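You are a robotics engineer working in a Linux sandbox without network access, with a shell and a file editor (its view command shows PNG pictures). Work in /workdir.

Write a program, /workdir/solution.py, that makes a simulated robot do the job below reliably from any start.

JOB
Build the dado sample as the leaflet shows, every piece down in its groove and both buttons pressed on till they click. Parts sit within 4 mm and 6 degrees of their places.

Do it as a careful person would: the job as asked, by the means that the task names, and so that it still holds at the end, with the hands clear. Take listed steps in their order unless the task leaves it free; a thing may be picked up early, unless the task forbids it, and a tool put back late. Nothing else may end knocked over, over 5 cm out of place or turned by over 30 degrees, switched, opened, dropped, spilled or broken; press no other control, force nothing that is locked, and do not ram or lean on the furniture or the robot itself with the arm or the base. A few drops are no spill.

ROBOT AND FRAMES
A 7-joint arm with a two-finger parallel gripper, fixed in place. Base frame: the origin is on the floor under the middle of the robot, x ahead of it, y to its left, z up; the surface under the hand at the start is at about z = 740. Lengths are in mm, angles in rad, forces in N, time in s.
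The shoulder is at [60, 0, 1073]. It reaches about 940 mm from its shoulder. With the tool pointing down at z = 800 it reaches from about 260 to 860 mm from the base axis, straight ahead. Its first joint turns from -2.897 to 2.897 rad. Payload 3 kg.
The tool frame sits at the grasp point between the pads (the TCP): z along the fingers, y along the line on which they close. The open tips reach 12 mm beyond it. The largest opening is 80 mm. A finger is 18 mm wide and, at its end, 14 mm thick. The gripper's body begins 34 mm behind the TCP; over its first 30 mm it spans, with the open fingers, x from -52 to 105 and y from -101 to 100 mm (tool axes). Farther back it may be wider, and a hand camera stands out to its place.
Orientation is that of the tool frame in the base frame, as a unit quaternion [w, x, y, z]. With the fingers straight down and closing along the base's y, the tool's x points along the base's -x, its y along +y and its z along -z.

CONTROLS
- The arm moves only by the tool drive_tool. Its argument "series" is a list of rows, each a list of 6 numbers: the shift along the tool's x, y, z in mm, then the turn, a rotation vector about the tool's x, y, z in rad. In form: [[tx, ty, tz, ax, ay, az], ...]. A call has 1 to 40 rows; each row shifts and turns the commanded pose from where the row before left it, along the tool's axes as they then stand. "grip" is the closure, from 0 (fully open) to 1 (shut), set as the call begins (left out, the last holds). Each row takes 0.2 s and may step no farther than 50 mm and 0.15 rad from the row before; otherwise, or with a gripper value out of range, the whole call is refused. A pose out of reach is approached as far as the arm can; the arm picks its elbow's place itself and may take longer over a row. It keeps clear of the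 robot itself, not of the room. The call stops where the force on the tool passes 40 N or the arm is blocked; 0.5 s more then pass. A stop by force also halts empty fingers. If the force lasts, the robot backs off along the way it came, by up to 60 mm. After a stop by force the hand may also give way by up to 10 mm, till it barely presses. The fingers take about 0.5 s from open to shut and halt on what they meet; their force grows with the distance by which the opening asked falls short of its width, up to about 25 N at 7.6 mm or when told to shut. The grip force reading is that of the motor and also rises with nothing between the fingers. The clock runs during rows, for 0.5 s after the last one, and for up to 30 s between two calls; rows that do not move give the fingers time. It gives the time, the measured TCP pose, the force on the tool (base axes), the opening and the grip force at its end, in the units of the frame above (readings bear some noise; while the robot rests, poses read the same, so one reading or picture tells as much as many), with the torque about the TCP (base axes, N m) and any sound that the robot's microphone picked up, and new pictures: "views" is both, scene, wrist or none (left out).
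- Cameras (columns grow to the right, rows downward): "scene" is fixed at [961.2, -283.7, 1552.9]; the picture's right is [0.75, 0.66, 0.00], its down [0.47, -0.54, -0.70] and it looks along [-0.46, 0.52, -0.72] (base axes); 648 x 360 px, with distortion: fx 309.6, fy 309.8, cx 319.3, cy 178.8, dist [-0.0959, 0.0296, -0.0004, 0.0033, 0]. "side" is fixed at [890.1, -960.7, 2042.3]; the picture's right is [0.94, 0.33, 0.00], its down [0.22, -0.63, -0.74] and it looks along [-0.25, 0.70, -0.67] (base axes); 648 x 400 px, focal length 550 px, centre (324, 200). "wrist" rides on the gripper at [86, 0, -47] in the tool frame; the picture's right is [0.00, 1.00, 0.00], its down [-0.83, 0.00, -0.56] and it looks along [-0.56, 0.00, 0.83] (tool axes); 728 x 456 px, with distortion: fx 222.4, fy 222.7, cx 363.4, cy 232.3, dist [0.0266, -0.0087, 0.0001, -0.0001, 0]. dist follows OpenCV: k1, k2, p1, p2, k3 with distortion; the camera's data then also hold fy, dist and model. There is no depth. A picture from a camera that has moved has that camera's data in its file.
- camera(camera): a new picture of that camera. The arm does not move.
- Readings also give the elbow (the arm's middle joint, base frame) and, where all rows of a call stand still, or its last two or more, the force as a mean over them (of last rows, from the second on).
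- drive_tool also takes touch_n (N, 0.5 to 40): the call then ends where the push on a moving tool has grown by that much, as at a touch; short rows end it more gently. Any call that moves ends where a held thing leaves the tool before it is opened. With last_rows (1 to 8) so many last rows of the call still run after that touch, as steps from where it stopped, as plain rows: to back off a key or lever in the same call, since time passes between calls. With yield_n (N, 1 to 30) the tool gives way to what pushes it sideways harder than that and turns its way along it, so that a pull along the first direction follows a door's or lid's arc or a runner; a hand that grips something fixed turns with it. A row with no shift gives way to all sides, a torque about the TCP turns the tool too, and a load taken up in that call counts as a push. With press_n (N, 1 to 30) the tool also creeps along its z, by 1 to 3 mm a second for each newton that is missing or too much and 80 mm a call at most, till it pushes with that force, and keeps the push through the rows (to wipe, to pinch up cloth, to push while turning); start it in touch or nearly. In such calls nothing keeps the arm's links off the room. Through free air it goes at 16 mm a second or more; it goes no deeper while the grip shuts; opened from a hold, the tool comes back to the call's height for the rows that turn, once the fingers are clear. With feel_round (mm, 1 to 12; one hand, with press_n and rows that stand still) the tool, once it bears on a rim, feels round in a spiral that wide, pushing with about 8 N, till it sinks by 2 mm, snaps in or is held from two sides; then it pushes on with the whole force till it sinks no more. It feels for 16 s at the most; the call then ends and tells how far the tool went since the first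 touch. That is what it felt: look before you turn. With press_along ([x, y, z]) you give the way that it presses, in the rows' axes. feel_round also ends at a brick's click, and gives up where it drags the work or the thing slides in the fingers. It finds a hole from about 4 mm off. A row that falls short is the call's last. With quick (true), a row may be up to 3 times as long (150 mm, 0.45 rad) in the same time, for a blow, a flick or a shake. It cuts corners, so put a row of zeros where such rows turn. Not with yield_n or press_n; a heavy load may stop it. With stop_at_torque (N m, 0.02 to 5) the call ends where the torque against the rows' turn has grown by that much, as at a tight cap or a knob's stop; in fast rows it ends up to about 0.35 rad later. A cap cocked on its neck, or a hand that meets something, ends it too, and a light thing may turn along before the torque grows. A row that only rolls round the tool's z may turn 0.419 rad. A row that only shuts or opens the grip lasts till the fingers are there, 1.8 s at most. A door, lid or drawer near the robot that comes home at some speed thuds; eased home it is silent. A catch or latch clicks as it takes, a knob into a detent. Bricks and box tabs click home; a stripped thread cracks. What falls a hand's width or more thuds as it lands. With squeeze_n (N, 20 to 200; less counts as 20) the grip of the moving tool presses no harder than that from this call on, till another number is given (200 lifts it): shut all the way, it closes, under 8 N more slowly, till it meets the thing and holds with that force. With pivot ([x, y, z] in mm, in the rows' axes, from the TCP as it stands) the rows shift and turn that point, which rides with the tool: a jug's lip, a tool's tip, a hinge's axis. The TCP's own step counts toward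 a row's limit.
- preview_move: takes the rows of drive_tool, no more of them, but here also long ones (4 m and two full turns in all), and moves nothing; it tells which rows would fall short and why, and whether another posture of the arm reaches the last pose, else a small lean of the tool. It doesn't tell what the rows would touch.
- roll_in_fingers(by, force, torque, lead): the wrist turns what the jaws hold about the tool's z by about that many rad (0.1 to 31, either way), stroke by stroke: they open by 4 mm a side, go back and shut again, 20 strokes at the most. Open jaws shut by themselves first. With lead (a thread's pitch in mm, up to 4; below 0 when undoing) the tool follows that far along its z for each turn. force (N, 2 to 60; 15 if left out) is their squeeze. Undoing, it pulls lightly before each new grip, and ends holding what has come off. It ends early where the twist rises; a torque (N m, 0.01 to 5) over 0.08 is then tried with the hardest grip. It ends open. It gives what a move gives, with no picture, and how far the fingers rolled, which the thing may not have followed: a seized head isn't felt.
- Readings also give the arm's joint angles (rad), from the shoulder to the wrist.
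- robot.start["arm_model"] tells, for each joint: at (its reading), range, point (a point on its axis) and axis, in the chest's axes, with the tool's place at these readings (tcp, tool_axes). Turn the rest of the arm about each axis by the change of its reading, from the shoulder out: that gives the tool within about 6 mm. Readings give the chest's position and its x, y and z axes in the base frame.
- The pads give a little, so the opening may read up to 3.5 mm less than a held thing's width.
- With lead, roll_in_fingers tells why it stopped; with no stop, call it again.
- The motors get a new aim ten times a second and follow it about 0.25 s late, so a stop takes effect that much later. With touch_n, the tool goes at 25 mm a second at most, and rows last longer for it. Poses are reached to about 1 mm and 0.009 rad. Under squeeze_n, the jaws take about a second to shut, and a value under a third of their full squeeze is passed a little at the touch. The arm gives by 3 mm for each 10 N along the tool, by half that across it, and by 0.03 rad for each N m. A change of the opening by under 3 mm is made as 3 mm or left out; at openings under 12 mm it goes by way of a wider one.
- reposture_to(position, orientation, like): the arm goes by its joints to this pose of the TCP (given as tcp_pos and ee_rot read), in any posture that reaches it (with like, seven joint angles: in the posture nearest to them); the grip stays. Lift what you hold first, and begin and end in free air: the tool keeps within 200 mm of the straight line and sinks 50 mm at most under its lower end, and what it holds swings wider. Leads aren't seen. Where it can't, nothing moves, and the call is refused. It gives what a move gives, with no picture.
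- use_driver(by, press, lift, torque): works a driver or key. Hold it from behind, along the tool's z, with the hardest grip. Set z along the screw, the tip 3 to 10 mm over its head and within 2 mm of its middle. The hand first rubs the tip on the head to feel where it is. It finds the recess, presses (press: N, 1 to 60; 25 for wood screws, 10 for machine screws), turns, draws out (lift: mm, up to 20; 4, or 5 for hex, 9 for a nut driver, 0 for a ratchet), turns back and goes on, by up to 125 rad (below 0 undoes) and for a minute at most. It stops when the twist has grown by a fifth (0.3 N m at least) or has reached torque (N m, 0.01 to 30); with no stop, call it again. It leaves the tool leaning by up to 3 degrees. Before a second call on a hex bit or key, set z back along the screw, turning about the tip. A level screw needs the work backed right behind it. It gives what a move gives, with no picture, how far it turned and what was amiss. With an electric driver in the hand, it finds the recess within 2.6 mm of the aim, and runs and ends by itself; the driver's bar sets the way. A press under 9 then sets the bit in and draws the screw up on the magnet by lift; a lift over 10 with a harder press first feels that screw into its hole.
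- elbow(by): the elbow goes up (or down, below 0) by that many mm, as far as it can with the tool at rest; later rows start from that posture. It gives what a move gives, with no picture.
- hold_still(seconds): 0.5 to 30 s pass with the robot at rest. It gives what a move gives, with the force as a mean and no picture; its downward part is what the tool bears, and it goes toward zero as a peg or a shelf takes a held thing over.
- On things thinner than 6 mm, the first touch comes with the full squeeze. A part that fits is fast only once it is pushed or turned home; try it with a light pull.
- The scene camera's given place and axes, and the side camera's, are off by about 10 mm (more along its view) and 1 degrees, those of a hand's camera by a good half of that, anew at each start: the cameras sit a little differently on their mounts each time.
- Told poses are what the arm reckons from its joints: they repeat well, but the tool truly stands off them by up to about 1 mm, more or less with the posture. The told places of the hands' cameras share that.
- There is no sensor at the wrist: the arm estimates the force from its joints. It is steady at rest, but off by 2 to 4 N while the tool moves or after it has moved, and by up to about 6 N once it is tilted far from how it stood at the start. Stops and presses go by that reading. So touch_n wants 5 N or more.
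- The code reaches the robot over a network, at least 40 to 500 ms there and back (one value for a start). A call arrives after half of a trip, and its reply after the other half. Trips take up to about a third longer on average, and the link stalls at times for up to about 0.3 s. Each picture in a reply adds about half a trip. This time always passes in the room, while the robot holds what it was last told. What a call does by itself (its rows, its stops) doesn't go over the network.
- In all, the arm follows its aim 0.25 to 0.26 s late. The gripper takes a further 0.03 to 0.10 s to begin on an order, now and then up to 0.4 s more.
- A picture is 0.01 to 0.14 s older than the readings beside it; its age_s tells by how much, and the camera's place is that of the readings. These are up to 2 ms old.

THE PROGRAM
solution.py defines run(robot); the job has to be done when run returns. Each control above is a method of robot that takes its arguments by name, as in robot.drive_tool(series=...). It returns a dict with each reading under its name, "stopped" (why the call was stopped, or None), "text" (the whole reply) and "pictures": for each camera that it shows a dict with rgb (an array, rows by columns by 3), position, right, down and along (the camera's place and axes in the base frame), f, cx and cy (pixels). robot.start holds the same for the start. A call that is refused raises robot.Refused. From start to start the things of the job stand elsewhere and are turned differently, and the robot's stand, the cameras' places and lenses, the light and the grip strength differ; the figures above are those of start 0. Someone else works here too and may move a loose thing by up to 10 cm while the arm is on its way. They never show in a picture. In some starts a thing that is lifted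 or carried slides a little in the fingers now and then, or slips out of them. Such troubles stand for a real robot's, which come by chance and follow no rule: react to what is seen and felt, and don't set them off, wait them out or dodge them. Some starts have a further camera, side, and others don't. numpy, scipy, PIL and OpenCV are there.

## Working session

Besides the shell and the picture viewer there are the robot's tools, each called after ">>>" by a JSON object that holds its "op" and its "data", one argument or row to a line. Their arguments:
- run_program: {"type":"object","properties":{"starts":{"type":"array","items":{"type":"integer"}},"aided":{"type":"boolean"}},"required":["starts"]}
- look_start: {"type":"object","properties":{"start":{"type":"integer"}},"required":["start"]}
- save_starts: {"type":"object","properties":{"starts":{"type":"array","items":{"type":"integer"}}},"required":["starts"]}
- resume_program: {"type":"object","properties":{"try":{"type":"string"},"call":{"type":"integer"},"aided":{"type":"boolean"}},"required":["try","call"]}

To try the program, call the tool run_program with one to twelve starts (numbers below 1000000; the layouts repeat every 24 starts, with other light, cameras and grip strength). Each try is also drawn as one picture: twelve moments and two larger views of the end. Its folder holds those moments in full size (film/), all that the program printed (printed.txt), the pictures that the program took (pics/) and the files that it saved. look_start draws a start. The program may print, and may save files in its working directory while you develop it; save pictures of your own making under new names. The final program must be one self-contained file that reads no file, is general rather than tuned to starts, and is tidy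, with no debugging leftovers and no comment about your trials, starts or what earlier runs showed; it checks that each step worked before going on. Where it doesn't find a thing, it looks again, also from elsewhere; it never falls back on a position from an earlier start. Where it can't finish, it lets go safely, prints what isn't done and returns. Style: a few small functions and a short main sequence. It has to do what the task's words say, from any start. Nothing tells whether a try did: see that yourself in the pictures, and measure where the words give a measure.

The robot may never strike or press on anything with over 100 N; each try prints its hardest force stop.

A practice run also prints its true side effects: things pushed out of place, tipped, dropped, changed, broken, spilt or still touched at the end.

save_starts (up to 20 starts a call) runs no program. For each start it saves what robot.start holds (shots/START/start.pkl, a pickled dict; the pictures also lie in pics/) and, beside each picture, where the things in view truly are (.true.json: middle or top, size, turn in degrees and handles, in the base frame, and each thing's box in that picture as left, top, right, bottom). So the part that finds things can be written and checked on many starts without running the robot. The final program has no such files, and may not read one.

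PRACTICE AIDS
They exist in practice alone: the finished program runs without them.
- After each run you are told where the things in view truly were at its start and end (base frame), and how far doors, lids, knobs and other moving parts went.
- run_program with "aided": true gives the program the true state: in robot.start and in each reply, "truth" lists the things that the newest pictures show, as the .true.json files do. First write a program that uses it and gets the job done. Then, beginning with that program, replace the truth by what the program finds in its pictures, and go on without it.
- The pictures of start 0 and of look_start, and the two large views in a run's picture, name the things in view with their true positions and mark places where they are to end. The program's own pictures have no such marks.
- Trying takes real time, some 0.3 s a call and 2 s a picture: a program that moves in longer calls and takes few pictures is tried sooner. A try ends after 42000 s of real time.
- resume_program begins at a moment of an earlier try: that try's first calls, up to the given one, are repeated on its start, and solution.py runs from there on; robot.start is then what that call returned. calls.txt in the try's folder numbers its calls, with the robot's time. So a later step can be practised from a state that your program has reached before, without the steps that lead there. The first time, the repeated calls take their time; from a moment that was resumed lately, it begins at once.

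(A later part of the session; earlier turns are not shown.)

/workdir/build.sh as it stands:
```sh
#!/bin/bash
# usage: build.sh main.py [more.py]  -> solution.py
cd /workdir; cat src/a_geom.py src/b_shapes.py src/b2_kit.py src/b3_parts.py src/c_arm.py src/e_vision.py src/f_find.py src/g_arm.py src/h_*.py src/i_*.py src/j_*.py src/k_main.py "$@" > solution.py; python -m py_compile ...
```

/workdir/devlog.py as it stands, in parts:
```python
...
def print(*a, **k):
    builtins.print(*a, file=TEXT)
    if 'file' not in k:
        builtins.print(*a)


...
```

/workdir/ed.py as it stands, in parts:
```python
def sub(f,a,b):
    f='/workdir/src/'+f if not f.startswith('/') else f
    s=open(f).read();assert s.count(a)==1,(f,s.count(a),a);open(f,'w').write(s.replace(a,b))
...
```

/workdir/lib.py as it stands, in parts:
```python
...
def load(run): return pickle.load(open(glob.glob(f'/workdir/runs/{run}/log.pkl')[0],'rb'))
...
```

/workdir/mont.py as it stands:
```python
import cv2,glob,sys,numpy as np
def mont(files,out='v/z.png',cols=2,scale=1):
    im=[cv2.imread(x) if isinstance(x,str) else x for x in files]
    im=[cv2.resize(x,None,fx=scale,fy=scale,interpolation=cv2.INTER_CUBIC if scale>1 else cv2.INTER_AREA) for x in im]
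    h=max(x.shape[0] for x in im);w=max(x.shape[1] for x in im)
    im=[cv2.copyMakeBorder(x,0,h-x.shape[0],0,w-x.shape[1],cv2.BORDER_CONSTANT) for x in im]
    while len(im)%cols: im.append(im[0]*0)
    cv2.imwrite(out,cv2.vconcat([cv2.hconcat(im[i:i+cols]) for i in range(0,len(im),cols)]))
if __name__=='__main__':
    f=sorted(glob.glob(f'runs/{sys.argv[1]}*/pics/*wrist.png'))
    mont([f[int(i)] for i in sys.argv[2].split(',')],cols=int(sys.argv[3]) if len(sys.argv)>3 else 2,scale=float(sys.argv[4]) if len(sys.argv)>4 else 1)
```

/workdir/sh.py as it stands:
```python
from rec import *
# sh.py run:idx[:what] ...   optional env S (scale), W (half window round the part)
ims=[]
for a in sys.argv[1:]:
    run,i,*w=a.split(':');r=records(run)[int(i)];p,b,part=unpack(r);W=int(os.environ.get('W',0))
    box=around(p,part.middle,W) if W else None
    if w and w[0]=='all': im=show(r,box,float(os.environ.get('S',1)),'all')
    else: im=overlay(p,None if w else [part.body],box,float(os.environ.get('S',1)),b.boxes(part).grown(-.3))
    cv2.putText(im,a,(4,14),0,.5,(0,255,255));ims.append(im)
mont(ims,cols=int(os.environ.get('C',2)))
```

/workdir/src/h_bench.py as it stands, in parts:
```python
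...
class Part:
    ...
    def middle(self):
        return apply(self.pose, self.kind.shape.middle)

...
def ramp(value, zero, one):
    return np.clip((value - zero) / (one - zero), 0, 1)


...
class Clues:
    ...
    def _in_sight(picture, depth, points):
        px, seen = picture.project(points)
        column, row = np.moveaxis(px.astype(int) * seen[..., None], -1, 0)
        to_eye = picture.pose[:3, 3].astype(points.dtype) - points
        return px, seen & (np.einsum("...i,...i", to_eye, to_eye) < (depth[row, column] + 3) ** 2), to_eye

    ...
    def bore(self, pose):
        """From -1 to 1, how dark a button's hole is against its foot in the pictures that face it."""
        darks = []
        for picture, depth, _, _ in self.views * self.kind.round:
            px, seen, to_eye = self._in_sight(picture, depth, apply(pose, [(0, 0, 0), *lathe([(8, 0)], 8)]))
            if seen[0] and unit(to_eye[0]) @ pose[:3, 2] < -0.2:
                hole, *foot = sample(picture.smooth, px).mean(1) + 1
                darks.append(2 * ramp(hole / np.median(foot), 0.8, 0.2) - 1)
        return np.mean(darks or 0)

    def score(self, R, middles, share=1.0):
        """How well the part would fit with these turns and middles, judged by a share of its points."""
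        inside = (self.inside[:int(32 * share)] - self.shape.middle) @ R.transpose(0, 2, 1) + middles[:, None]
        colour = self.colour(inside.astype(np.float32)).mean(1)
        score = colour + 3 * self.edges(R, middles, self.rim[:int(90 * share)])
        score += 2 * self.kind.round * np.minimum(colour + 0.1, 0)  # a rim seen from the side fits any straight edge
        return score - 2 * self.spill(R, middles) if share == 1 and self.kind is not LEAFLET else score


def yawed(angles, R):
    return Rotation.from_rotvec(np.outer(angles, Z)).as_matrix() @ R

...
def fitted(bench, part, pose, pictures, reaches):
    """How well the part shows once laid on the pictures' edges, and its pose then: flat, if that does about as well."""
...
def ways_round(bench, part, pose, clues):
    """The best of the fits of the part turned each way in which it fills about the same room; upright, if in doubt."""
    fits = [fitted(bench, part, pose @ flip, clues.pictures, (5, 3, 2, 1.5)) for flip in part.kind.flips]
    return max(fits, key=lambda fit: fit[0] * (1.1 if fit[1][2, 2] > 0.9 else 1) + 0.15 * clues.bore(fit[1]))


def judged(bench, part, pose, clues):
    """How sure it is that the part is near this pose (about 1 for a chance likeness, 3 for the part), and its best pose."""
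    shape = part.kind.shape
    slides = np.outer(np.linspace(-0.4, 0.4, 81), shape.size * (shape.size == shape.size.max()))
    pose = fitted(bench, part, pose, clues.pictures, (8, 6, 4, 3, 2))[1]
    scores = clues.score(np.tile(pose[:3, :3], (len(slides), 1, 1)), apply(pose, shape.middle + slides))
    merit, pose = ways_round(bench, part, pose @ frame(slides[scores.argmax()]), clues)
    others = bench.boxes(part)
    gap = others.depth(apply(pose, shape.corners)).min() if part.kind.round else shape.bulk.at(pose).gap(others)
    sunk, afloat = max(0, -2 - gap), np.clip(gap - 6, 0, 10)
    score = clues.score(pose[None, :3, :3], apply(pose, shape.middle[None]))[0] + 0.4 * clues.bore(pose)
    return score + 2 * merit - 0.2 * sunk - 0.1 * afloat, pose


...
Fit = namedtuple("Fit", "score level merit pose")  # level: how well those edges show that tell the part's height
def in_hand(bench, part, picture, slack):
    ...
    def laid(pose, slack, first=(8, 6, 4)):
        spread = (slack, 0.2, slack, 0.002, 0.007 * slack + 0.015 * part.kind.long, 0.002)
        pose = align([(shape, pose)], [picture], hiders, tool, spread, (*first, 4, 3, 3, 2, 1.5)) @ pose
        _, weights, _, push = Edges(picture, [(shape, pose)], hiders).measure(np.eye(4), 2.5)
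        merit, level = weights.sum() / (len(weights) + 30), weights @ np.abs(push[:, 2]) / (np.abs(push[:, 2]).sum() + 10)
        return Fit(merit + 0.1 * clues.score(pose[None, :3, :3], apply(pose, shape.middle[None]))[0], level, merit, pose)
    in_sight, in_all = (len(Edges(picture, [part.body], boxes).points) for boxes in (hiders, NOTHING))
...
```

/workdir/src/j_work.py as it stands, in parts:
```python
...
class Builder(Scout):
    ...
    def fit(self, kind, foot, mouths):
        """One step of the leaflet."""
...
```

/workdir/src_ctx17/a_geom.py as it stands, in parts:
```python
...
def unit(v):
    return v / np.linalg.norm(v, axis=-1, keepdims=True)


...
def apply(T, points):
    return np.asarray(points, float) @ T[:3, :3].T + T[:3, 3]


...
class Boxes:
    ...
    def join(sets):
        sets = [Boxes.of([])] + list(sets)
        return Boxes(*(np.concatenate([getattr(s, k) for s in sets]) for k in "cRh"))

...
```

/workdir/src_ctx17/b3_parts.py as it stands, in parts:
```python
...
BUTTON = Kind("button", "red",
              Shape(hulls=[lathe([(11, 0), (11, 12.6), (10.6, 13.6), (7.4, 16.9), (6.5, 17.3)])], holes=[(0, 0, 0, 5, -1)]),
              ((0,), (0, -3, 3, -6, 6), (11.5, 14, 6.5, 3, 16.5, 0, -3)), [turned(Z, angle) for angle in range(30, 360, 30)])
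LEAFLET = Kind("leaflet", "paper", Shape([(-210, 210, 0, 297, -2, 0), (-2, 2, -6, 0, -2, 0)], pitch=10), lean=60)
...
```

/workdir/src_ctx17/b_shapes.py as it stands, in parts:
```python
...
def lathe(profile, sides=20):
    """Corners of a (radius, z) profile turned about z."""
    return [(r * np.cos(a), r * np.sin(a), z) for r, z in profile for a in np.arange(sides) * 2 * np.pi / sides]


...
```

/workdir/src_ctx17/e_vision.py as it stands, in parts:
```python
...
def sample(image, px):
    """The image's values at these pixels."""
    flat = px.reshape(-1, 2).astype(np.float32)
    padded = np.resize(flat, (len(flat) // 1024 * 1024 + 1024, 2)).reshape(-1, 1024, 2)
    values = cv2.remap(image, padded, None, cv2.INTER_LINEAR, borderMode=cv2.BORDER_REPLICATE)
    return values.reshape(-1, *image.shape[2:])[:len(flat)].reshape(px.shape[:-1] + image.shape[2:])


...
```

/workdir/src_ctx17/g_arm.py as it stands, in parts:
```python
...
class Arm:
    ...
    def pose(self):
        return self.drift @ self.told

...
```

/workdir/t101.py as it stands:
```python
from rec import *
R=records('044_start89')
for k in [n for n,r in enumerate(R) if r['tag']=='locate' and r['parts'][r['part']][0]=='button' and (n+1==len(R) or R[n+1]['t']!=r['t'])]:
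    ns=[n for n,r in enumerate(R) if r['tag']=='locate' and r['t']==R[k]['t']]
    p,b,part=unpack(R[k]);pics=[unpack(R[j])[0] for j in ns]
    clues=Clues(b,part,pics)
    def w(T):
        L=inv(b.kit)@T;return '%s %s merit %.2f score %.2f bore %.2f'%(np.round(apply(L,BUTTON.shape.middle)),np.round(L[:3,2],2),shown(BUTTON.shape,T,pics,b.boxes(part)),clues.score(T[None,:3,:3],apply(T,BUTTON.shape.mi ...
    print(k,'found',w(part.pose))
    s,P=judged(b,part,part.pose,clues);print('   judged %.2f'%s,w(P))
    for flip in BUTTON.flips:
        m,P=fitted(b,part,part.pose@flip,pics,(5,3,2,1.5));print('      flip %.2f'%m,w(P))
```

```bash
cd /workdir && export OMP_NUM_THREADS=1; cat > t103.py <<'E'
from lib import *
D=sum((pickle.load(open(f'cache/flips{k}.pkl','rb')) for k in (0,1)),[])
up=lambda r:1.1 if r['L'][2,2]>.9 else 1
rules={'old':lambda r:r['m']*up(r),'bore':lambda r:r['m']*up(r)+.15*r['bore'],
 'score':lambda r:r['m']*up(r)+.15*r['s'],'both':lambda r:r['m']*up(r)+.15*r['s']+.06*r['bore'],'both2':lambda r:r['m']*up(r)+.25*r['s']+.1*r['bore']}
def w(r): return '%s m%.2f s%.2f b%.2f'%(np.round(r['L'][:3,2],1),r['m'],r['s'],r['bore'])
n=0;marg={k:[] for k in rules}
for d in D:
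    ch={k:max(d['rows'],key=f) for k,f in rules.items()}
    for k,f in rules.items():
        o=[f(r) for r in d['rows'] if r['L'][:3,2]@ch[k]['L'][:3,2]<.8];marg[k].append(f(ch[k])-max(o or [0]))
    ax=[r['L'][:3,2] for r in ch.values()]+[d['logged'][:3,2]]
    if min(a@b for a in ax for b in ax)<.8:
        n+=1;print(d['run'].replace('_start','_'),d['n'],d['k'],np.round(apply(d['logged'],BUTTON.shape.middle)),'logged',np.round(d['logged'][:3,2],1))
        seen=[]
        for k,r in ch.items():
            if not any(r is s for s in seen): seen.append(r);print('      ',','.join(j for j in ch if ch[j] is r),w(r))
print(len(D),n);print({k:np.round(np.percentile(v,(2,5,10,25,50)),2) for k,v in marg.items()})
E
python t103.py
```

```text
044_83 133 3 [-266. -201.   25.] logged [-0.1 -1.   0.3]
       old,bore,score,both,both2 [ 0.9 -0.1 -0.5] m0.37 s1.18 b1.00
044_83 148 3 [-268. -202.   25.] logged [ 0.1 -1.   0.2]
       old,score,both,both2 [ 0.1 -1.   0.2] m0.24 s1.46 b0.00
       bore [ 0.9 -0.  -0.3] m0.19 s0.72 b1.00
044_85 9 3 [ 469. -139.    3.] logged [-0. -0.  1.]
       old,bore,both,both2 [-0.1 -0.   1. ] m0.46 s1.78 b0.00
       score [-0. -0. -1.] m0.48 s2.03 b-0.46
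044_89 116 3 [-476. -220.    2.] logged [0. 0. 1.]
       old,bore [0.1 0.  1. ] m0.41 s1.57 b0.00
       score,both,both2 [ 0. -0. -1.] m0.42 s2.19 b0.10
044_89 143 3 [-266. -201.   25.] logged [-0.1 -1.   0.2]
       old,bore,both,both2 [ 0.9 -0.1 -0.3] m0.27 s1.06 b1.00
       score [-0.1 -1.   0.2] m0.26 s1.47 b0.00
039_64 9 3 [ 254. -323.   -1.] logged [ 0.1  1.  -0. ]
       old,score,both,both2 [ 0.1  1.  -0. ] m0.43 s1.27 b-0.58
       bore [-0.  0.  1.] m0.32 s0.78 b0.00
040_59 159 3 [ 72. -88.  55.] logged [ 0.  -0.5 -0.9]
       old,bore [-0.   0.5  0.9] m0.09 s-2.17 b0.00
       score,both,both2 [-0.  -0.5 -0.8] m0.08 s-1.36 b-1.00
040_59 180 3 [  -5. -154.   11.] logged [-0.5 -0.9  0. ]
       old,score [-0.5 -0.9 -0. ] m0.32 s1.58 b-0.82
       bore,both,both2 [-0.  0.  1.] m0.27 s1.54 b0.00
040_59 189 3 [ 14. -58.  36.] logged [-0.  -0.5 -0.9]
       old,bore [-0.   0.6  0.8] m0.21 s-1.76 b0.00
       score,both,both2 [ 0.  -0.5 -0.9] m0.21 s-0.47 b-1.00
040_59 204 3 [  -5. -155.   10.] logged [-0.5 -0.9  0. ]
       old,score,both,both2 [-0.5 -0.9  0. ] m0.30 s2.19 b-0.20
       bore [-0.  0.  1.] m0.25 s1.71 b0.00
040_59 222 3 [ -4. -52.  41.] logged [-0.  -0.9 -0.4]
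       old [0.  0.9 0.4] m0.18 s-2.05 b-1.00
       bore,score,both,both2 [-0.  -0.9 -0.4] m0.18 s-0.72 b0.00
040_59 225 3 [-24. -83.  54.] logged [-0.   0.9  0.4]
       old [-0.  -0.8 -0.5] m0.10 s-2.55 b-1.00
       bore,score,both,both2 [0.  0.9 0.5] m0.09 s-1.31 b0.00
040_59 231 3 [316. 292.  78.] logged [0.4 0.5 0.7]
       old,bore [-0.5 -0.4 -0.8] m0.21 s-1.36 b0.00
       score,both,both2 [0.5 0.4 0.7] m0.20 s0.32 b0.00
040_59 240 3 [259. 289. 113.] logged [0.  0.6 0.8]
       old,bore [-0.1 -0.6 -0.8] m0.13 s-0.32 b0.00
       score,both,both2 [0.1 0.6 0.8] m0.13 s0.55 b0.00
040_59 249 3 [260. 236. 143.] logged [ 0.1 -0.6 -0.8]
       old,bore [-0.1  0.6  0.8] m0.25 s-0.72 b0.00
       score,both,both2 [ 0.1 -0.6 -0.8] m0.24 s0.87 b0.00
225 15
{'old': array([0.01, 0.01, 0.03, 0.09, 0.24]), 'bore': array([0.01, 0.01, 0.04, 0.13, 0.28]), 'score': array([0.05, 0.09, 0.12, 0.22, 0.31]), 'both': array([0.06, 0.09, 0.13, 0.23, 0.34]), 'both2': array([0.06, 0.12, 0.18, 0.29, 0.42])}
```

```bash
cd /workdir && export OMP_NUM_THREADS=1; S=4 C=6 W=30 python sh.py 044_start85:7:none 044_start85:8:none 044_start85:9:none 044_start89:141:none 044_start89:142:none 044_start89:143:none 040_start59:178:none 040_start59:179:none 040_start59:180:none 040_start59:202:none 040_start59:203:none 040_start59:204:none 039_start64:7:none 039_start64:8:none 039_start64:9:none 044_start83:131:none 044_start83:132:none 044_start83:133:none 044_start83:146:none 044_start83:147:none 044_start83:148:none 044_start89:114:none 044_start89:115:none 044_start89:116:none; python -c "
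from PIL import Image; print(Image.open('v/z.png').size)"
```

```text
(1440, 960)
```

View /workdir/v/z.png

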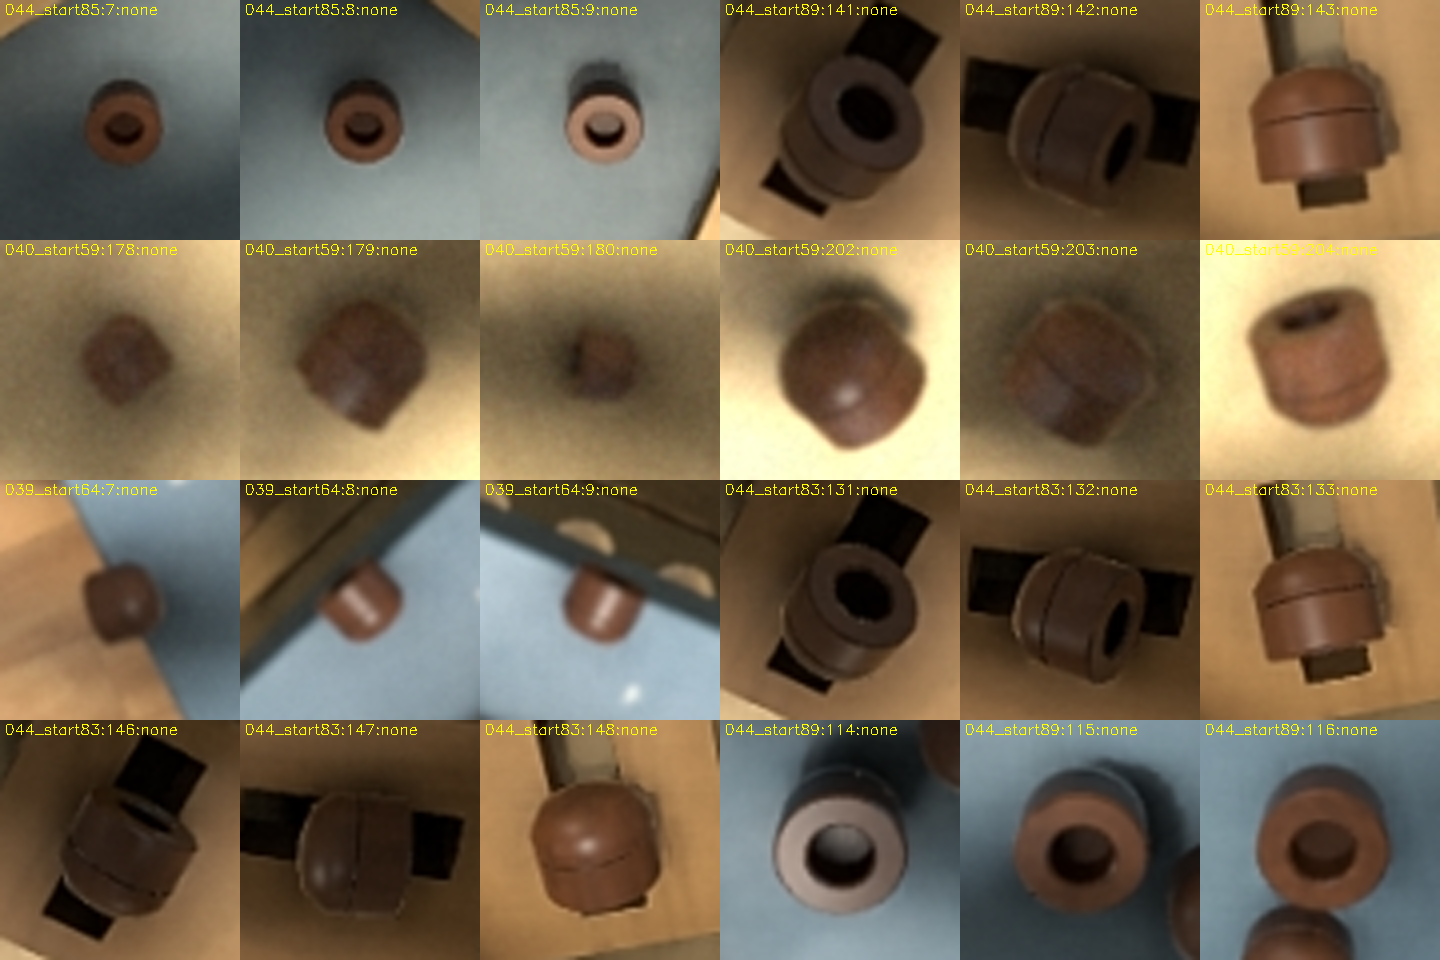

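```bash
cd /workdir && export OMP_NUM_THREADS=1; cat > t104.py <<'E'
from lib import *
D=sum((pickle.load(open(f'cache/flips{k}.pkl','rb')) for k in (0,1)),[])
truth={('044_start85',9):(0,0,-1),('044_start89',116):(0,0,-1),('044_start89',143):(.9,0,-.4),('044_start83',133):(.9,0,-.4),('044_start83',148):(1,0,0),('044_start83',123):(.9,0,-.4),('044_start83',143):(.9,0,-.4)}
D=[d for d in D if not(d['run']=='040_start59' and d['n'] in (159,189,222,225,231,240,249))]
up=lambda r:1.1 if r['L'][2,2]>.9 else 1
def bore(r,cos0,lo,hi,q):
    out=[]
    for seen,cos,v in r['darks']:
        v=v.mean(1)+1
        if seen and cos>cos0: out.append(2*ramp(np.sort(np.r_[v[0],v[9:]])[q]/np.median(v[1:9]),hi,lo)-1)
    return np.mean(out or 0)
res=[]
for cos0,(lo,hi),q,ws,wb in itertools.product((.2,.35),((.2,.8),(.3,.9),(.4,.9)),(0,1,2),(0,.1,.15,.25),(.1,.15,.2,.3)):
    M=[];bad=[]
    for d in D:
        t=np.array(truth.get((d['run'],d['n']),d['logged'][:3,2]));f=np.array([r['m']*up(r)+ws*r['s']+wb*bore(r,cos0,lo,hi,q) for r in d['rows']])
        ok=np.array([r['L'][:3,2]@t>.75 for r in d['rows']])
        m=(f[ok].max() if ok.any() else -9)-(f[~ok].max() if (~ok).any() else -9);M.append(m/(1+2*ws+wb))
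        if m<0: bad.append(d['run'][-2:]+':%d'%d['n'])
    res.append((len(bad),-np.percentile(M,4),cos0,lo,hi,q,ws,wb,bad))
for r in sorted(res)[:14]: print(r[0],'%.3f'%-r[1],*r[2:])
E
python t104.py
```

```text
0 0.077 0.35 0.2 0.8 1 0.25 0.3 []
0 0.071 0.35 0.2 0.8 1 0.15 0.2 []
0 0.066 0.35 0.2 0.8 1 0.1 0.2 []
0 0.063 0.35 0.2 0.8 0 0.15 0.2 []
0 0.060 0.35 0.3 0.9 1 0.15 0.2 []
0 0.055 0.35 0.3 0.9 0 0.15 0.2 []
1 0.074 0.35 0.2 0.8 2 0.25 0.3 ['83:148']
1 0.073 0.35 0.3 0.9 2 0.25 0.3 ['83:148']
1 0.071 0.35 0.2 0.8 2 0.15 0.2 ['83:148']
1 0.068 0.35 0.3 0.9 2 0.15 0.2 ['83:148']
1 0.068 0.35 0.2 0.8 1 0.1 0.15 ['83:123']
1 0.066 0.35 0.2 0.8 2 0.1 0.2 ['83:148']
1 0.066 0.35 0.3 0.9 2 0.1 0.2 ['83:148']
1 0.064 0.35 0.2 0.8 2 0.15 0.3 ['83:148']
```

```bash
cd /workdir && export OMP_NUM_THREADS=1; cat > e1.py <<'E'
from ed import sub,cut
f='src/h_bench.py'
sub(f,'''        """From -1 to 1, how dark a button's hole is against its foot in the pictures that face it."""
        darks = []
        for picture, depth, _, _ in self.views * self.kind.round:
            px, seen, to_eye = self._in_sight(picture, depth, apply(pose, [(0, 0, 0), *lathe([(8, 0)], 8)]))
            if seen[0] and unit(to_eye[0]) @ pose[:3, 2] < -0.2:
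                hole, *foot = sample(picture.smooth, px).mean(1) + 1
                darks.append(2 * ramp(hole / np.median(foot), 0.8, 0.2) - 1)
        return np.mean(darks or 0)
''','''        """From -1 to 1, how dark the wall of a button's hole is against its foot in the pictures that face it."""
        darks = []
        for picture, depth, _, _ in self.views * self.kind.round:
            px, seen, to_eye = self._in_sight(picture, depth, apply(pose, [(0, 0, 0), *lathe([(3, 0), (8, 0)], 8)]))
            if seen[0] and unit(to_eye[0]) @ pose[:3, 2] < -0.35:
                hole, foot = np.split(sample(picture.smooth, px).mean(1) + 1, [9])
                darks.append(2 * ramp(np.sort(hole)[1] / np.median(foot), 0.8, 0.2) - 1)
        return np.mean(darks or 0)
''')
sub(f,'''if share == 1 and self.kind is not LEAFLET else score
''','''if share == 1 and self.kind is not LEAFLET else score

    def score_of(self, pose):
        return self.score(pose[None, :3, :3], apply(pose, self.shape.middle[None]))[0]
''')
sub(f,'''    fits = [fitted(bench, part, pose @ flip, clues.pictures, (5, 3, 2, 1.5)) for flip in part.kind.flips]
    return max(fits, key=lambda fit: fit[0] * (1.1 if fit[1][2, 2] > 0.9 else 1) + 0.15 * clues.bore(fit[1]))
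''','''    def worth(merit, pose):
        return merit * (1.1 if pose[2, 2] > 0.9 else 1) + (part.kind.round and 0.15 * clues.score_of(pose) + 0.2 * clues.bore(pose))
    return max((fitted(bench, part, pose @ flip, clues.pictures, (5, 3, 2, 1.5)) for flip in part.kind.flips), key=lambda fit: worth(*fit))
''')
sub(f,'''    score = clues.score(pose[None, :3, :3], apply(pose, shape.middle[None]))[0] + 0.4 * clues.bore(pose)
    return score + 2 * merit - 0.2 * sunk - 0.1 * afloat, pose
''','''    return clues.score_of(pose) + 0.4 * clues.bore(pose) + 2 * merit - 0.2 * sunk - 0.1 * afloat, pose
''')
sub(f,"Fit(merit + 0.1 * clues.score(pose[None, :3, :3], apply(pose, shape.middle[None]))[0], level, merit, pose)","Fit(merit + 0.1 * clues.score_of(pose), level, merit, pose)")
E
python e1.py && ./build.sh devlog.py tmain.py && head -20 lib.py && python t101.py | grep -v flip; (nohup python t90.py 0 > o1.txt 2>&1 &); (nohup python t90.py 1 > o2.txt 2>&1 &)
```

```text
Traceback (most recent call last):
  File "/workdir/e1.py", line 3, in <module>
    sub(f,'''        """From -1 to 1, how dark a button's hole is against its foot in the pictures that face it."""
    ~~~^^^^^^^^^^^^^^^^^^^^^^^^^^^^^^^^^^^^^^^^^^^^^^^^^^^^^^^^^^^^^^^^^^^^^^^^^^^^^^^^^^^^^^^^^^^^^^^^^^^^^^^^^^^^
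  File "/workdir/ed.py", line 3, in sub
    s=open(f).read();assert s.count(a)==1,(f,s.count(a),a);open(f,'w').write(s.replace(a,b))
      ~~~~^^^
FileNotFoundError: [Errno 2] No such file or directory: '/workdir/src/src/h_bench.py'
```

```bash
cd /workdir && export OMP_NUM_THREADS=1; pkill -f t90.py; cat ed.py; sed -i "s#f='src/h_bench.py'#f='h_bench.py'#" e1.py; python e1.py && ./build.sh devlog.py tmain.py && head -12 lib.py && python t101.py | grep -v flip; (nohup python t90.py 0 > o1.txt 2>&1 &); (nohup python t90.py 1 > o2.txt 2>&1 &)
```

```text
def sub(f,a,b):
    f='/workdir/src/'+f if not f.startswith('/') else f
    s=open(f).read();assert s.count(a)==1,(f,s.count(a),a);open(f,'w').write(s.replace(a,b))
def cut(f,a,b,new):
    """replace from the start of a up to the start of b (None: the end)"""
    f='/workdir/src/'+f if not f.startswith('/') else f
    s=open(f).read();assert s.count(a)==1,(f,s.count(a),a);i=s.index(a);j=len(s) if b is None else s.index(b,i+1);open(f,'w').write(s[:i]+new+s[j:])
import pickle,glob,json,time,sys,os
from mont import mont
for n in ['a_geom','b_shapes','b2_kit','b3_parts','c_arm','e_vision','f_find','g_arm','h_bench','i_plan','j_work']:
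    if os.path.exists(f'/workdir/src/{n}.py'): exec(compile(open(f'/workdir/src/{n}.py').read(),f'src/{n}.py','exec'))
np.set_printoptions(suppress=True,precision=2,linewidth=200)
def load(run): return pickle.load(open(glob.glob(f'/workdir/runs/{run}/log.pkl')[0],'rb'))
def survey(s): return load(f'00[89]_start{s}')
def tcp(r):
    q=r['ee_rot']; return frame(r['tcp_pos'],Rotation.from_quat([*q[1:],q[0]]).as_matrix())
def wpics(log):
    out=[]
    for r in log:
9 found [-331.   62.    9.] [-0.  0.  1.] merit 0.63 score 1.80 bore 0.00
   judged 3.07 [-331.   62.    9.] [-0.  0.  1.] merit 0.63 score 1.80 bore 0.00
14 found [127.  96.  -3.] [ 0. -0. -1.] merit 0.49 score 1.79 bore 0.33
   judged 2.91 [127.  96.  -3.] [ 0. -0. -1.] merit 0.49 score 1.79 bore 0.33
116 found [-476. -220.    2.] [0.03 0.01 1.  ] merit 0.52 score 1.52 bore 0.00
   judged 3.38 [-476. -220.   -3.] [ 0. -0. -1.] merit 0.42 score 2.20 bore 0.84
138 found [   4. -156.    9.] [ 0. -0. -1.] merit 0.37 score 2.22 bore 1.00
   judged 3.36 [   4. -156.    9.] [ 0. -0. -1.] merit 0.37 score 2.22 bore 1.00
143 found [-266. -201.   25.] [-0.07 -0.97  0.24] merit 0.25 score 1.55 bore 0.00
   judged 1.95 [-265. -201.   26.] [ 0.91 -0.16 -0.37] merit 0.27 score 1.07 bore 1.00
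148 found [  12. -158.   11.] [-0.45 -0.89  0.  ] merit 0.30 score 1.41 bore 0.00
   judged 2.03 [  12. -158.   11.] [-0.42 -0.91  0.  ] merit 0.31 score 1.41 bore 0.00
153 found [   9. -159.    9.] [-0.  0.  1.] merit 0.29 score 1.81 bore 0.00
   judged 2.35 [   9. -159.    9.] [-0.  0.  1.] merit 0.27 score 1.80 bore 0.00
158 found [-507. -220.   -3.] [-0.  0.  1.] merit 0.49 score 2.14 bore 0.00
   judged 3.12 [-507. -220.   -3.] [-0.  0.  1.] merit 0.49 score 2.14 bore 0.00
```

```bash
cd /workdir && export OMP_NUM_THREADS=1; cat mkres.py; grep -n "top rail" runs/044_start90/log.txt | head -30 | cut -c1-210
```

```text
# mkres.py RUN N [stepindex] -> resume.py ; prints the call to resume from. Record N must be taken with an empty hand.
from rec import *
import base64
run,n=sys.argv[1],int(sys.argv[2]);r=dict(records(run)[n]);r.pop('picture')
d=glob.glob(f'/workdir/runs/{run}*')[0];s=int(d.split('start')[1].split('_')[0])
st=pickle.load(open(f'/workdir/shots/{s}/start.pkl','rb'))
for k in list(st['pictures']):
    if k!='wrist': del st['pictures'][k]
st['pictures']['wrist'].pop('rgb');st.pop('truth',None)
if r['tag']=='after': a,T,_=r['parts'][r['part']];r['parts'][r['part']]=(a,T,True)
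call=r.get('n') or [int(l.split()[0]) for l in open(d+'/calls.txt') if float(l.split()[1])<=r['t']+0.05][-1]
open('resume.py','w').write(f'''

import base64
def begin(robot):
    r, st = pickle.loads(base64.b64decode({base64.b64encode(pickle.dumps((r,st)))!r}))
    now, robot.start, robot.n = robot.start, st, {call}
    B = Builder.__new__(Builder); B.arm = Arm(robot); B.held = B.gripped = B.grasp = None
    B.arm.mount, B.arm.drift = r['mount'], r['drift']
    B.arm.reply = robot.hold_still(seconds=0.5)
    b = B.bench = Bench.__new__(Bench); b.kit, b.board_colour, b.base, b.parts = r['kit'], r['board'], r['base'], []; b.snags = []
    K = {{k.name: k for k in (LEAFLET, CHAIR_RAIL, SKIRTING, TOP_RAIL, SHOE, POST, PLINTH, BUTTON, BEADBOARD)}}
    for n, T, s in r['parts']:
        b.parts.append(Part(K[n], T)); b.parts[-1].seated = s
    return B
''')
print('resume_program try',os.path.basename(d),'call',call,'seated',sum(p[2] for p in r['parts']))
255:Trying again: the top rail doesn't get to its place
```

```bash
cd /workdir && export OMP_NUM_THREADS=1; grep -n -E "top_?rail|top " runs/044_start90/log.txt | head -5 | cut -c1-210; sed -n 186,215p runs/044_start90/log.txt | cut -c1-200; python mkres.py 044_start90 104
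```

```text
5: 212   58    stock top r 2.2 @(-0,-184,14) tilt 0 yaw -180
190:1649 1331    plan top r lean 0/0 gap 5.4/6.0 at [55.  0. 24.] w24 @(-1,-0,144) tilt 0 yaw -0
191:1655 1341 #95 hover top r 0.48 0.00 [-0.0 -0.0 0.0|-0 0 -0]
192:1676 1360 #98 locate top r 2.0 @(-27,-199,14) tilt 0 yaw -180 moved 30.4
193:1678 1360    plan top r lean 0/0 gap -5.8/6.0 at [55.  0. 24.] w24 @(-1,-0,144) tilt 0 yaw -0 BLOCKED by chai
1612 1308 #92 held beadb 0.00 [-0.0 0.0 -0.0|0 0 0] hidden base 0.35 [0.7 -0.2 0.0|0 -0 0] [0.2 0.1 -0.1|1 -1 -2]
1638 1321    peck beadb 12 [0. 0.] [-0.1 -0.1 14.2|3 2 -0] -> [-0.3 0.6 -0.2|3 2 -0] -0.1 True
1643 1323 #93 after beadb None 0.28 [0.1 -0.0 -0.3|0 2 -1] 0.28 0.17 0.14 0.11 0.25 0.16 base 0.33 [-0.2 0.1 -0.0|0 -0 -1]
1648 1331 #94 after beadb 0 0.39 [-1.6 -0.0 -0.1|1 2 1] 0.28 0.02 0.08 0.10 0.39 0.18 base 0.32 [-0.7 -0.2 -0.0|0 -0 -1]
1649 1331    plan top r lean 0/0 gap 5.4/6.0 at [55.  0. 24.] w24 @(-1,-0,144) tilt 0 yaw -0
1655 1341 #95 hover top r 0.48 0.00 [-0.0 -0.0 0.0|-0 0 -0]
1676 1360 #98 locate top r 2.0 @(-27,-199,14) tilt 0 yaw -180 moved 30.4
1678 1360    plan top r lean 0/0 gap -5.8/6.0 at [55.  0. 24.] w24 @(-1,-0,144) tilt 0 yaw -0 BLOCKED by chai
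1698 1393 #101 locate chair 2.2 @(0,-243,9) tilt 0 yaw 0 moved 0.3
1700 1393    plan chair []
1701 1393    plan top r []
1715 1416    shove  0 [14.8 14.9  0. ] [20.5 0.3 0.2|-2 -1 -1] None
1744 1446 #104 locate top r 1.9 @(-27,-176,12) tilt 90 yaw -180 moved 6.1
1744 1446    plan top r lean 27/-63 gap 3.8/12.0 at [54. -7. 14.] w28 VIA @(265,-200,154) tilt 90 yaw -0
1753 1462 #105 hover top r 0.22 0.08 [0.2 -0.0 0.4|0 -3 -0]
1756 1468    down top r [0.2 -0.0 0.5|-3 5 -5] None 35.9
1758 1469    grip top r [0.2 -0.0 0.5|-4 3 -3] 27.7 23.7
1773 1481 #106 held top r 0.32 [-0.1 0.2 0.3|-0 -18 1] 0.32/0.51/0.32 0.30/0.57/0.30 0.37/0.61/0.36 15.7 [0.3 0.2 0.9|-0 -30 1] base 0.23 [0.0 -0.0 -0.0|0 0 0] [0.6 0.3 0.2|-2 -2 1]
1780 1489    floor top r [-7.7 -0.1 -0.5|3 -6 -3] True
1785 1493    plan top r lean -63/27 gap 12.0/12.0 at [54.  0. 20.] w24 @(-1,-0,144) tilt 0 yaw 180
1793 1505 #107 hover top r 0.03 0.06 [-0.5 1.0 -0.4|-4 -10 9]
1815 1533 #110 locate top r 2.4 @(264,-40,30) tilt 90 yaw 90 moved 207.5
1833 1559 #113 locate top r 2.3 @(264,-41,30) tilt 90 yaw 91 moved 0.5
1834 1559    plan top r lean 20/-70 gap 4.4/12.0 at [54. -7. 14.] w28 VIA @(265,-200,154) tilt 90 yaw -0
1839 1567 #114 hover top r 0.52 0.49 [-0.0 -0.0 0.0|0 0 0]
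1842 1573    down top r [-0.5 0.2 0.1|1 1 1] None 39.7
1844 1574    grip top r [-0.4 0.3 0.0|-1 0 2] 27.7 24.1
1888 1585 #115 held top r 0.40 [0.1 -0.0 0.6|0 -15 -0] 0.38/0.56/0.40 0.32/0.49/0.33 0.38/0.59/0.40 17.5 [0.2 -0.0 0.5|0 -19 -0] base 0.23 [0.0 -0.0 -0.0|0 0 0] [0.9 0.4 0.2|1 -0 0]
1895 1591    floor top r [-8.5 0.1 0.3|1 0 -0] True
1900 1595    plan top r lean -63/27 gap 12.0/12.0 at [54.  0. 20.] w24 @(-1,-0,144) tilt 0 yaw 180
resume_program try 044_start90 call 836 seated 14
```

```bash
cd /workdir && export OMP_NUM_THREADS=1; sed -n 833,839p runs/044_start90/calls.txt | cut -c1-150; wc -l runs/044_start90/calls.txt; sed -n 1443,1449p runs/044_start90/calls.txt | cut -c1-150; cat devlog.py | head -50
```

```text
833 1443.5 s reposture_to
834 1445.3 s reposture_to
835 1446.5 s drive_tool
836 1446.7 s camera
837 1458.7 s drive_tool
838 1460.4 s reposture_to
839 1461.6 s drive_tool
1519 runs/044_start90/calls.txt
1443 2461.2 s drive_tool
1444 2462.6 s drive_tool
1445 2464.0 s drive_tool
1446 2466.6 s drive_tool
1447 2467.7 s drive_tool
1448 2469.1 s drive_tool
1449 2470.3 s drive_tool


import pickle, time
np.set_printoptions(suppress=True, precision=1, linewidth=250)
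import builtins, io
RECORD, T0, TEXT = [], time.time(), io.StringIO()


def print(*a, **k):
    builtins.print(*a, file=TEXT)
    if 'file' not in k:
        builtins.print(*a)


def delta(A, B):
    e = inv(A) @ B
    return '[%.1f %.1f %.1f|%.0f %.0f %.0f]' % (*e[:3, 3], *rotvec(e) * 1000)


def where(b, kind, T):
    T = inv(b.bench.kit) @ T
    return '@(%.0f,%.0f,%.0f) tilt %.0f yaw %.0f' % (*apply(T, kind.shape.middle), np.degrees(np.arccos(np.clip(T[2, 2], -1, 1))), bearing_of(T[:3, 0]))


def plan_words(b, part, m):
    a, c, o = part.pose @ m.like @ m.hold.tool, m.place @ m.hold.tool, b.bench.boxes(part)
    la, lc = (np.degrees(np.arccos(np.clip(-T[2, 2], -1, 1))) * np.sign(T[2, 0] + 1e-3) for T in (a, c))
    return 'lean %.0f/%.0f gap %.1f/%.1f at %s w%.0f' % (la, lc, room_for(a, m.hold.width, o)[1], room_for(c, m.hold.width, o)[1], m.hold.tool[:3, 3].round(), m.hold.width) + (
        '' if m.last else ' VIA') + ' ' + where(b, part.kind, m.place) + (' BLOCKED by ' + ','.join(p.kind.name[:4] for p in m.blockers) if m.blockers else '')


def snapshot(b):
    return dict(kit=b.bench.kit, base=b.bench.base, board=b.bench.board_colour, parts=[(p.kind.name, p.pose, p.seated) for p in b.bench.parts], mount=b.arm.mount,
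                drift=b.arm.drift, grasp=b.grasp, held=b.bench.parts.index(b.held) if b.held else None, q=b.arm.reply['joint angles'], t=b.arm.reply["t"], n=getattr(b.arm.robot, "n", 0))


def LOG(b, tag, picture, part, *words):
    for p in [] if picture is None else picture if isinstance(picture, list) else [picture]:
        d = {k: v for k, v in p.__dict__.items() if k not in ('smooth', 'blockers', 'rgb')}
        d['blockers'] = (p.blockers.c, p.blockers.R, p.blockers.h)
        d['png'] = cv2.imencode('.png', p.rgb)[1].tobytes()
        RECORD.append(dict(tag=tag, picture=d, part=b.bench.parts.index(part) if part else None, **snapshot(b)))
    print('%4.0f %4.0f' % (time.time() - T0, b.arm.reply['t']), '#%d' % (len(RECORD) - 1) if picture is not None else '  ', tag, part.kind.name[:5] if part else '', *words, file=TEXT)


def SAVE():
    pickle.dump(RECORD, open('rec.pkl', 'wb'))
    open('log.txt', 'w').write(TEXT.getvalue())
```

```bash
cd /workdir && echo "LIMIT = 1" >> resume.py && ./build.sh devlog.py resume.py tmain.py
```

```text
(no output)
```

>>> {"op": "resume_program", "data": {
  "try": "044_start90",
  "call": 836
}}

```text
start 90: the program ran to its end; ended at 1767 s after 185 calls; force stops 0; side effects: none; picture: runs/046_start90/film.png
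truly, at the start (base frame, mm): beadboard middle [286.0, 520.0, 813.0], turned -45.0 degrees; beadboard middle [329.0, 562.0, 813.0], turned -45.0 degrees; beadboard middle [371.0, 604.0, 813.0], turned -45.0 degrees; beadboard middle [414.0, 647.0, 813.0], turned -45.0 degrees; fluted post middle [195.0, 698.0, 829.0], turned 164.0 degrees; plinth block middle [290.0, 718.0, 783.0], turned 18.0 degrees; beadboard middle [661.0, 145.0, 813.0], turned -45.0 degrees; beadboard middle [704.0, 187.0, 813.0], turned -45.0 degrees; beadboard middle [746.0, 230.0, 813.0], turned -45.0 degrees; beadboard middle [788.0, 272.0, 813.0], turned -45.0 degrees; fluted post middle [818.0, 91.0, 841.0], turned -133.0 degrees; plinth block middle [670.0, 264.0, 783.0], turned -25.0 degrees; skirting board middle [550.0, 409.0, 776.0], turned -45.0 degrees; shoe moulding middle [519.0, 377.0, 761.0], turned -45.0 degrees; grooved top rail middle [485.0, 344.0, 766.0], turned -45.0 degrees; chair rail middle [443.0, 302.0, 761.0], turned -45.0 degrees
truly, at the end (base frame, mm): beadboard middle [576.0, 513.0, 831.0], turned -45.0 degrees; beadboard middle [551.0, 538.0, 831.0], turned -45.0 degrees; beadboard middle [677.0, 411.0, 831.0], turned -45.0 degrees; beadboard middle [526.0, 563.0, 831.0], turned -45.0 degrees; fluted post middle [505.0, 584.0, 849.0], turned 135.0 degrees; plinth block middle [486.0, 565.0, 803.0], turned 135.0 degrees; beadboard middle [652.0, 437.0, 831.0], turned -45.0 degrees; beadboard middle [627.0, 463.0, 831.0], turned -45.0 degrees; beadboard middle [704.0, 385.0, 831.0], turned -45.0 degrees; beadboard middle [601.0, 488.0, 831.0], turned -45.0 degrees; fluted post middle [725.0, 363.0, 849.0], turned 135.0 degrees; plinth block middle [706.0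, 344.0, 803.0], turned 135.0 degrees; skirting board middle [604.0, 462.0, 796.0], turned -45.0 degrees; shoe moulding middle [592.0, 449.0, 786.0], turned -45.0 degrees; grooved top rail middle [616.0, 473.0, 896.0], turned 135.0 degrees; chair rail middle [443.0, 302.0, 761.0], turned -45.0 degrees
Trying again: the fingers don't get round the top rail
RESULT done
```

```bash
cd /workdir && ./build.sh devlog.py tmain.py; cut -c1-200 runs/046_start90/log.txt
```

```text
1279 1448    plan top r lean 27/-63 gap 3.8/12.0 at [54. -7. 14.] w28 VIA @(265,-200,154) tilt 90 yaw -0
1283 1453 #0 hover top r 0.48 0.48 [0.5 -0.0 3.9|0 -4 0]
1286 1459    down top r [0.3 0.7 0.6|1 2 1] None 35.9
1288 1460    grip top r [0.3 0.8 0.7|1 2 1] 27.7 24.2
1304 1472 #1 held top r 0.37 [15.6 0.2 8.7|-0 -15 0] 0.33/0.43/0.36 0.37/0.57/0.37 0.33/0.53/0.35 17.8 [1.3 0.1 0.4|-0 -46 0] base 0.23 [0.0 -0.0 0.0|0 0 0] [0.7 0.3 0.2|-3 -0 0]
1310 1478    floor top r [5.8 0.4 -0.1|-2 -0 -1] False
1314 1482    plan top r lean -63/27 gap 12.0/12.0 at [54.  0. 20.] w24 @(-1,-0,144) tilt 0 yaw 180
1323 1494 #2 hover top r 0.04 0.09 [-0.2 -0.9 0.4|2 19 -11]
1346 1522 #5 locate top r 2.4 @(266,-39,30) tilt 90 yaw -90 moved 199.6
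1367 1547 #8 locate top r 2.3 @(266,-40,30) tilt 90 yaw 90 moved 0.5
1367 1547    plan top r lean 20/-70 gap 4.4/12.0 at [54. -7. 14.] w28 VIA @(265,-200,154) tilt 90 yaw -0
1373 1557 #9 hover top r 0.52 0.47 [0.0 0.0 0.1|0 0 0]
1377 1564    down top r [0.2 -0.1 0.0|3 -5 5] None 39.7
1378 1565    grip top r [0.2 -0.1 0.0|3 -5 5] 27.7 23.9
1391 1576 #10 held top r 0.42 [0.3 0.1 0.6|-0 -16 0] 0.39/0.63/0.42 0.29/0.57/0.30 0.36/0.67/0.40 18.1 [0.6 0.1 0.1|-0 -25 0] base 0.22 [0.0 -0.0 -0.0|0 0 0] [0.8 0.4 0.3|-2 -1 -1]
1401 1584    floor top r [-8.3 -0.4 0.3|1 2 4] True
1406 1587    floor top r [-8.4 -0.9 -0.6|2 1 3] True
1412 1591    floor top r [-8.6 0.3 0.2|-1 2 2] True
1419 1595    floor top r [-8.5 -1.9 1.1|-1 1 4] True
1425 1600    floor top r [-8.3 -0.1 -1.3|2 1 3] True
1432 1604    floor top r [-0.5 1.1 1.3|2 1 3] True
1441 1608    plan top r lean -63/27 gap 12.0/12.0 at [54.  0. 20.] w24 @(-1,-0,144) tilt 0 yaw 180
1452 1621 #11 hover top r 0.17 0.33 [-0.4 -1.2 -2.5|32 32 -11]
1463 1640    down top r [2.8 1.3 2.1|2 0 3] None 43.7
Trying again: the fingers don't get round the top rail
1472 1653    base  0.29 [0.1 0.0 -0.0|0 -0 0]
1476 1658    base  0.31 [-0.4 0.1 -0.0|0 -0 -1]
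1499 1680 #14 locate top r 1.7 @(266,-201,155) tilt 90 yaw -173 moved 2.4
1499 1680    plan top r lean 90/0 gap 12.0/2.0 at [55.  0. 20.] w24 @(-0,0,144) tilt 0 yaw -0
1512 1700 #15 hover top r 0.35 0.33 [-0.3 -0.3 -0.0|-9 -0 -1]
1518 1710    down top r [0.1 -0.3 -0.9|1 -5 -1] None 43.7
1521 1712    grip top r [0.1 -0.2 -1.0|-1 -4 -2] 23.9 23.8
1544 1727 #16 held top r 0.28 [-0.3 0.0 0.5|0 -5 0] 0.31/0.46/0.28 0.27/0.42/0.24 0.26/0.40/0.23 1.3 [-0.4 0.0 0.1|-0 -16 0] base 0.17 [-0.0 -0.1 0.0|0 -0 1] [-0.2 0.1 -0.1|0 -3 -1]
1559 1738 #17 held top r 0.39 [0.0 -0.0 0.1|-0 4 -0] 0.46/0.53/0.39 0.44/0.47/0.37 0.47/0.54/0.41 1.3 [0.0 -0.0 0.3|-0 6 -0] base 0.11 [0.0 0.0 -0.0|0 0 0] [-0.1 0.1 0.1|1 -2 0]
1559 1738    peck top r 28 [0. 0.] [0.2 -0.1 30.8|-3 3 -3] -> [0.4 0.2 18.8|-3 -1 -2] 19.0 False
1563 1740 #18 held top r 0.38 [-0.0 -0.0 0.0|-0 1 0] 0.43/0.49/0.38 0.40/0.42/0.35 0.43/0.49/0.38 1.0 [-0.0 0.0 -0.1|-0 -1 0] base 0.09 [-0.0 0.0 -0.0|-0 -0 0] [-0.2 0.1 0.0|0 -2 0]
1589 1755 #19 held top r 0.39 [-0.0 -0.0 0.0|-0 -8 0] 0.47/0.46/0.39 0.41/0.34/0.33 0.48/0.43/0.40 0.8 [-0.1 0.0 -0.5|-0 -18 0] base 0.08 [0.0 0.0 -0.0|-0 0 0] [-0.1 0.0 0.1|-0 -3 0]
1589 1755    peck top r 14 [0. 0.] [0.1 0.1 16.5|-3 -2 -2] -> [-0.2 0.2 -0.0|1 5 -2] 0.7 True
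1608 1767 #20 after top r 0 0.63 [0.6 0.1 -0.4|9 -4 -7] 0.63 0.21 0.12 0.08 base 0.30 [-0.2 0.2 -0.0|0 -0 -1]
RESULT done
```

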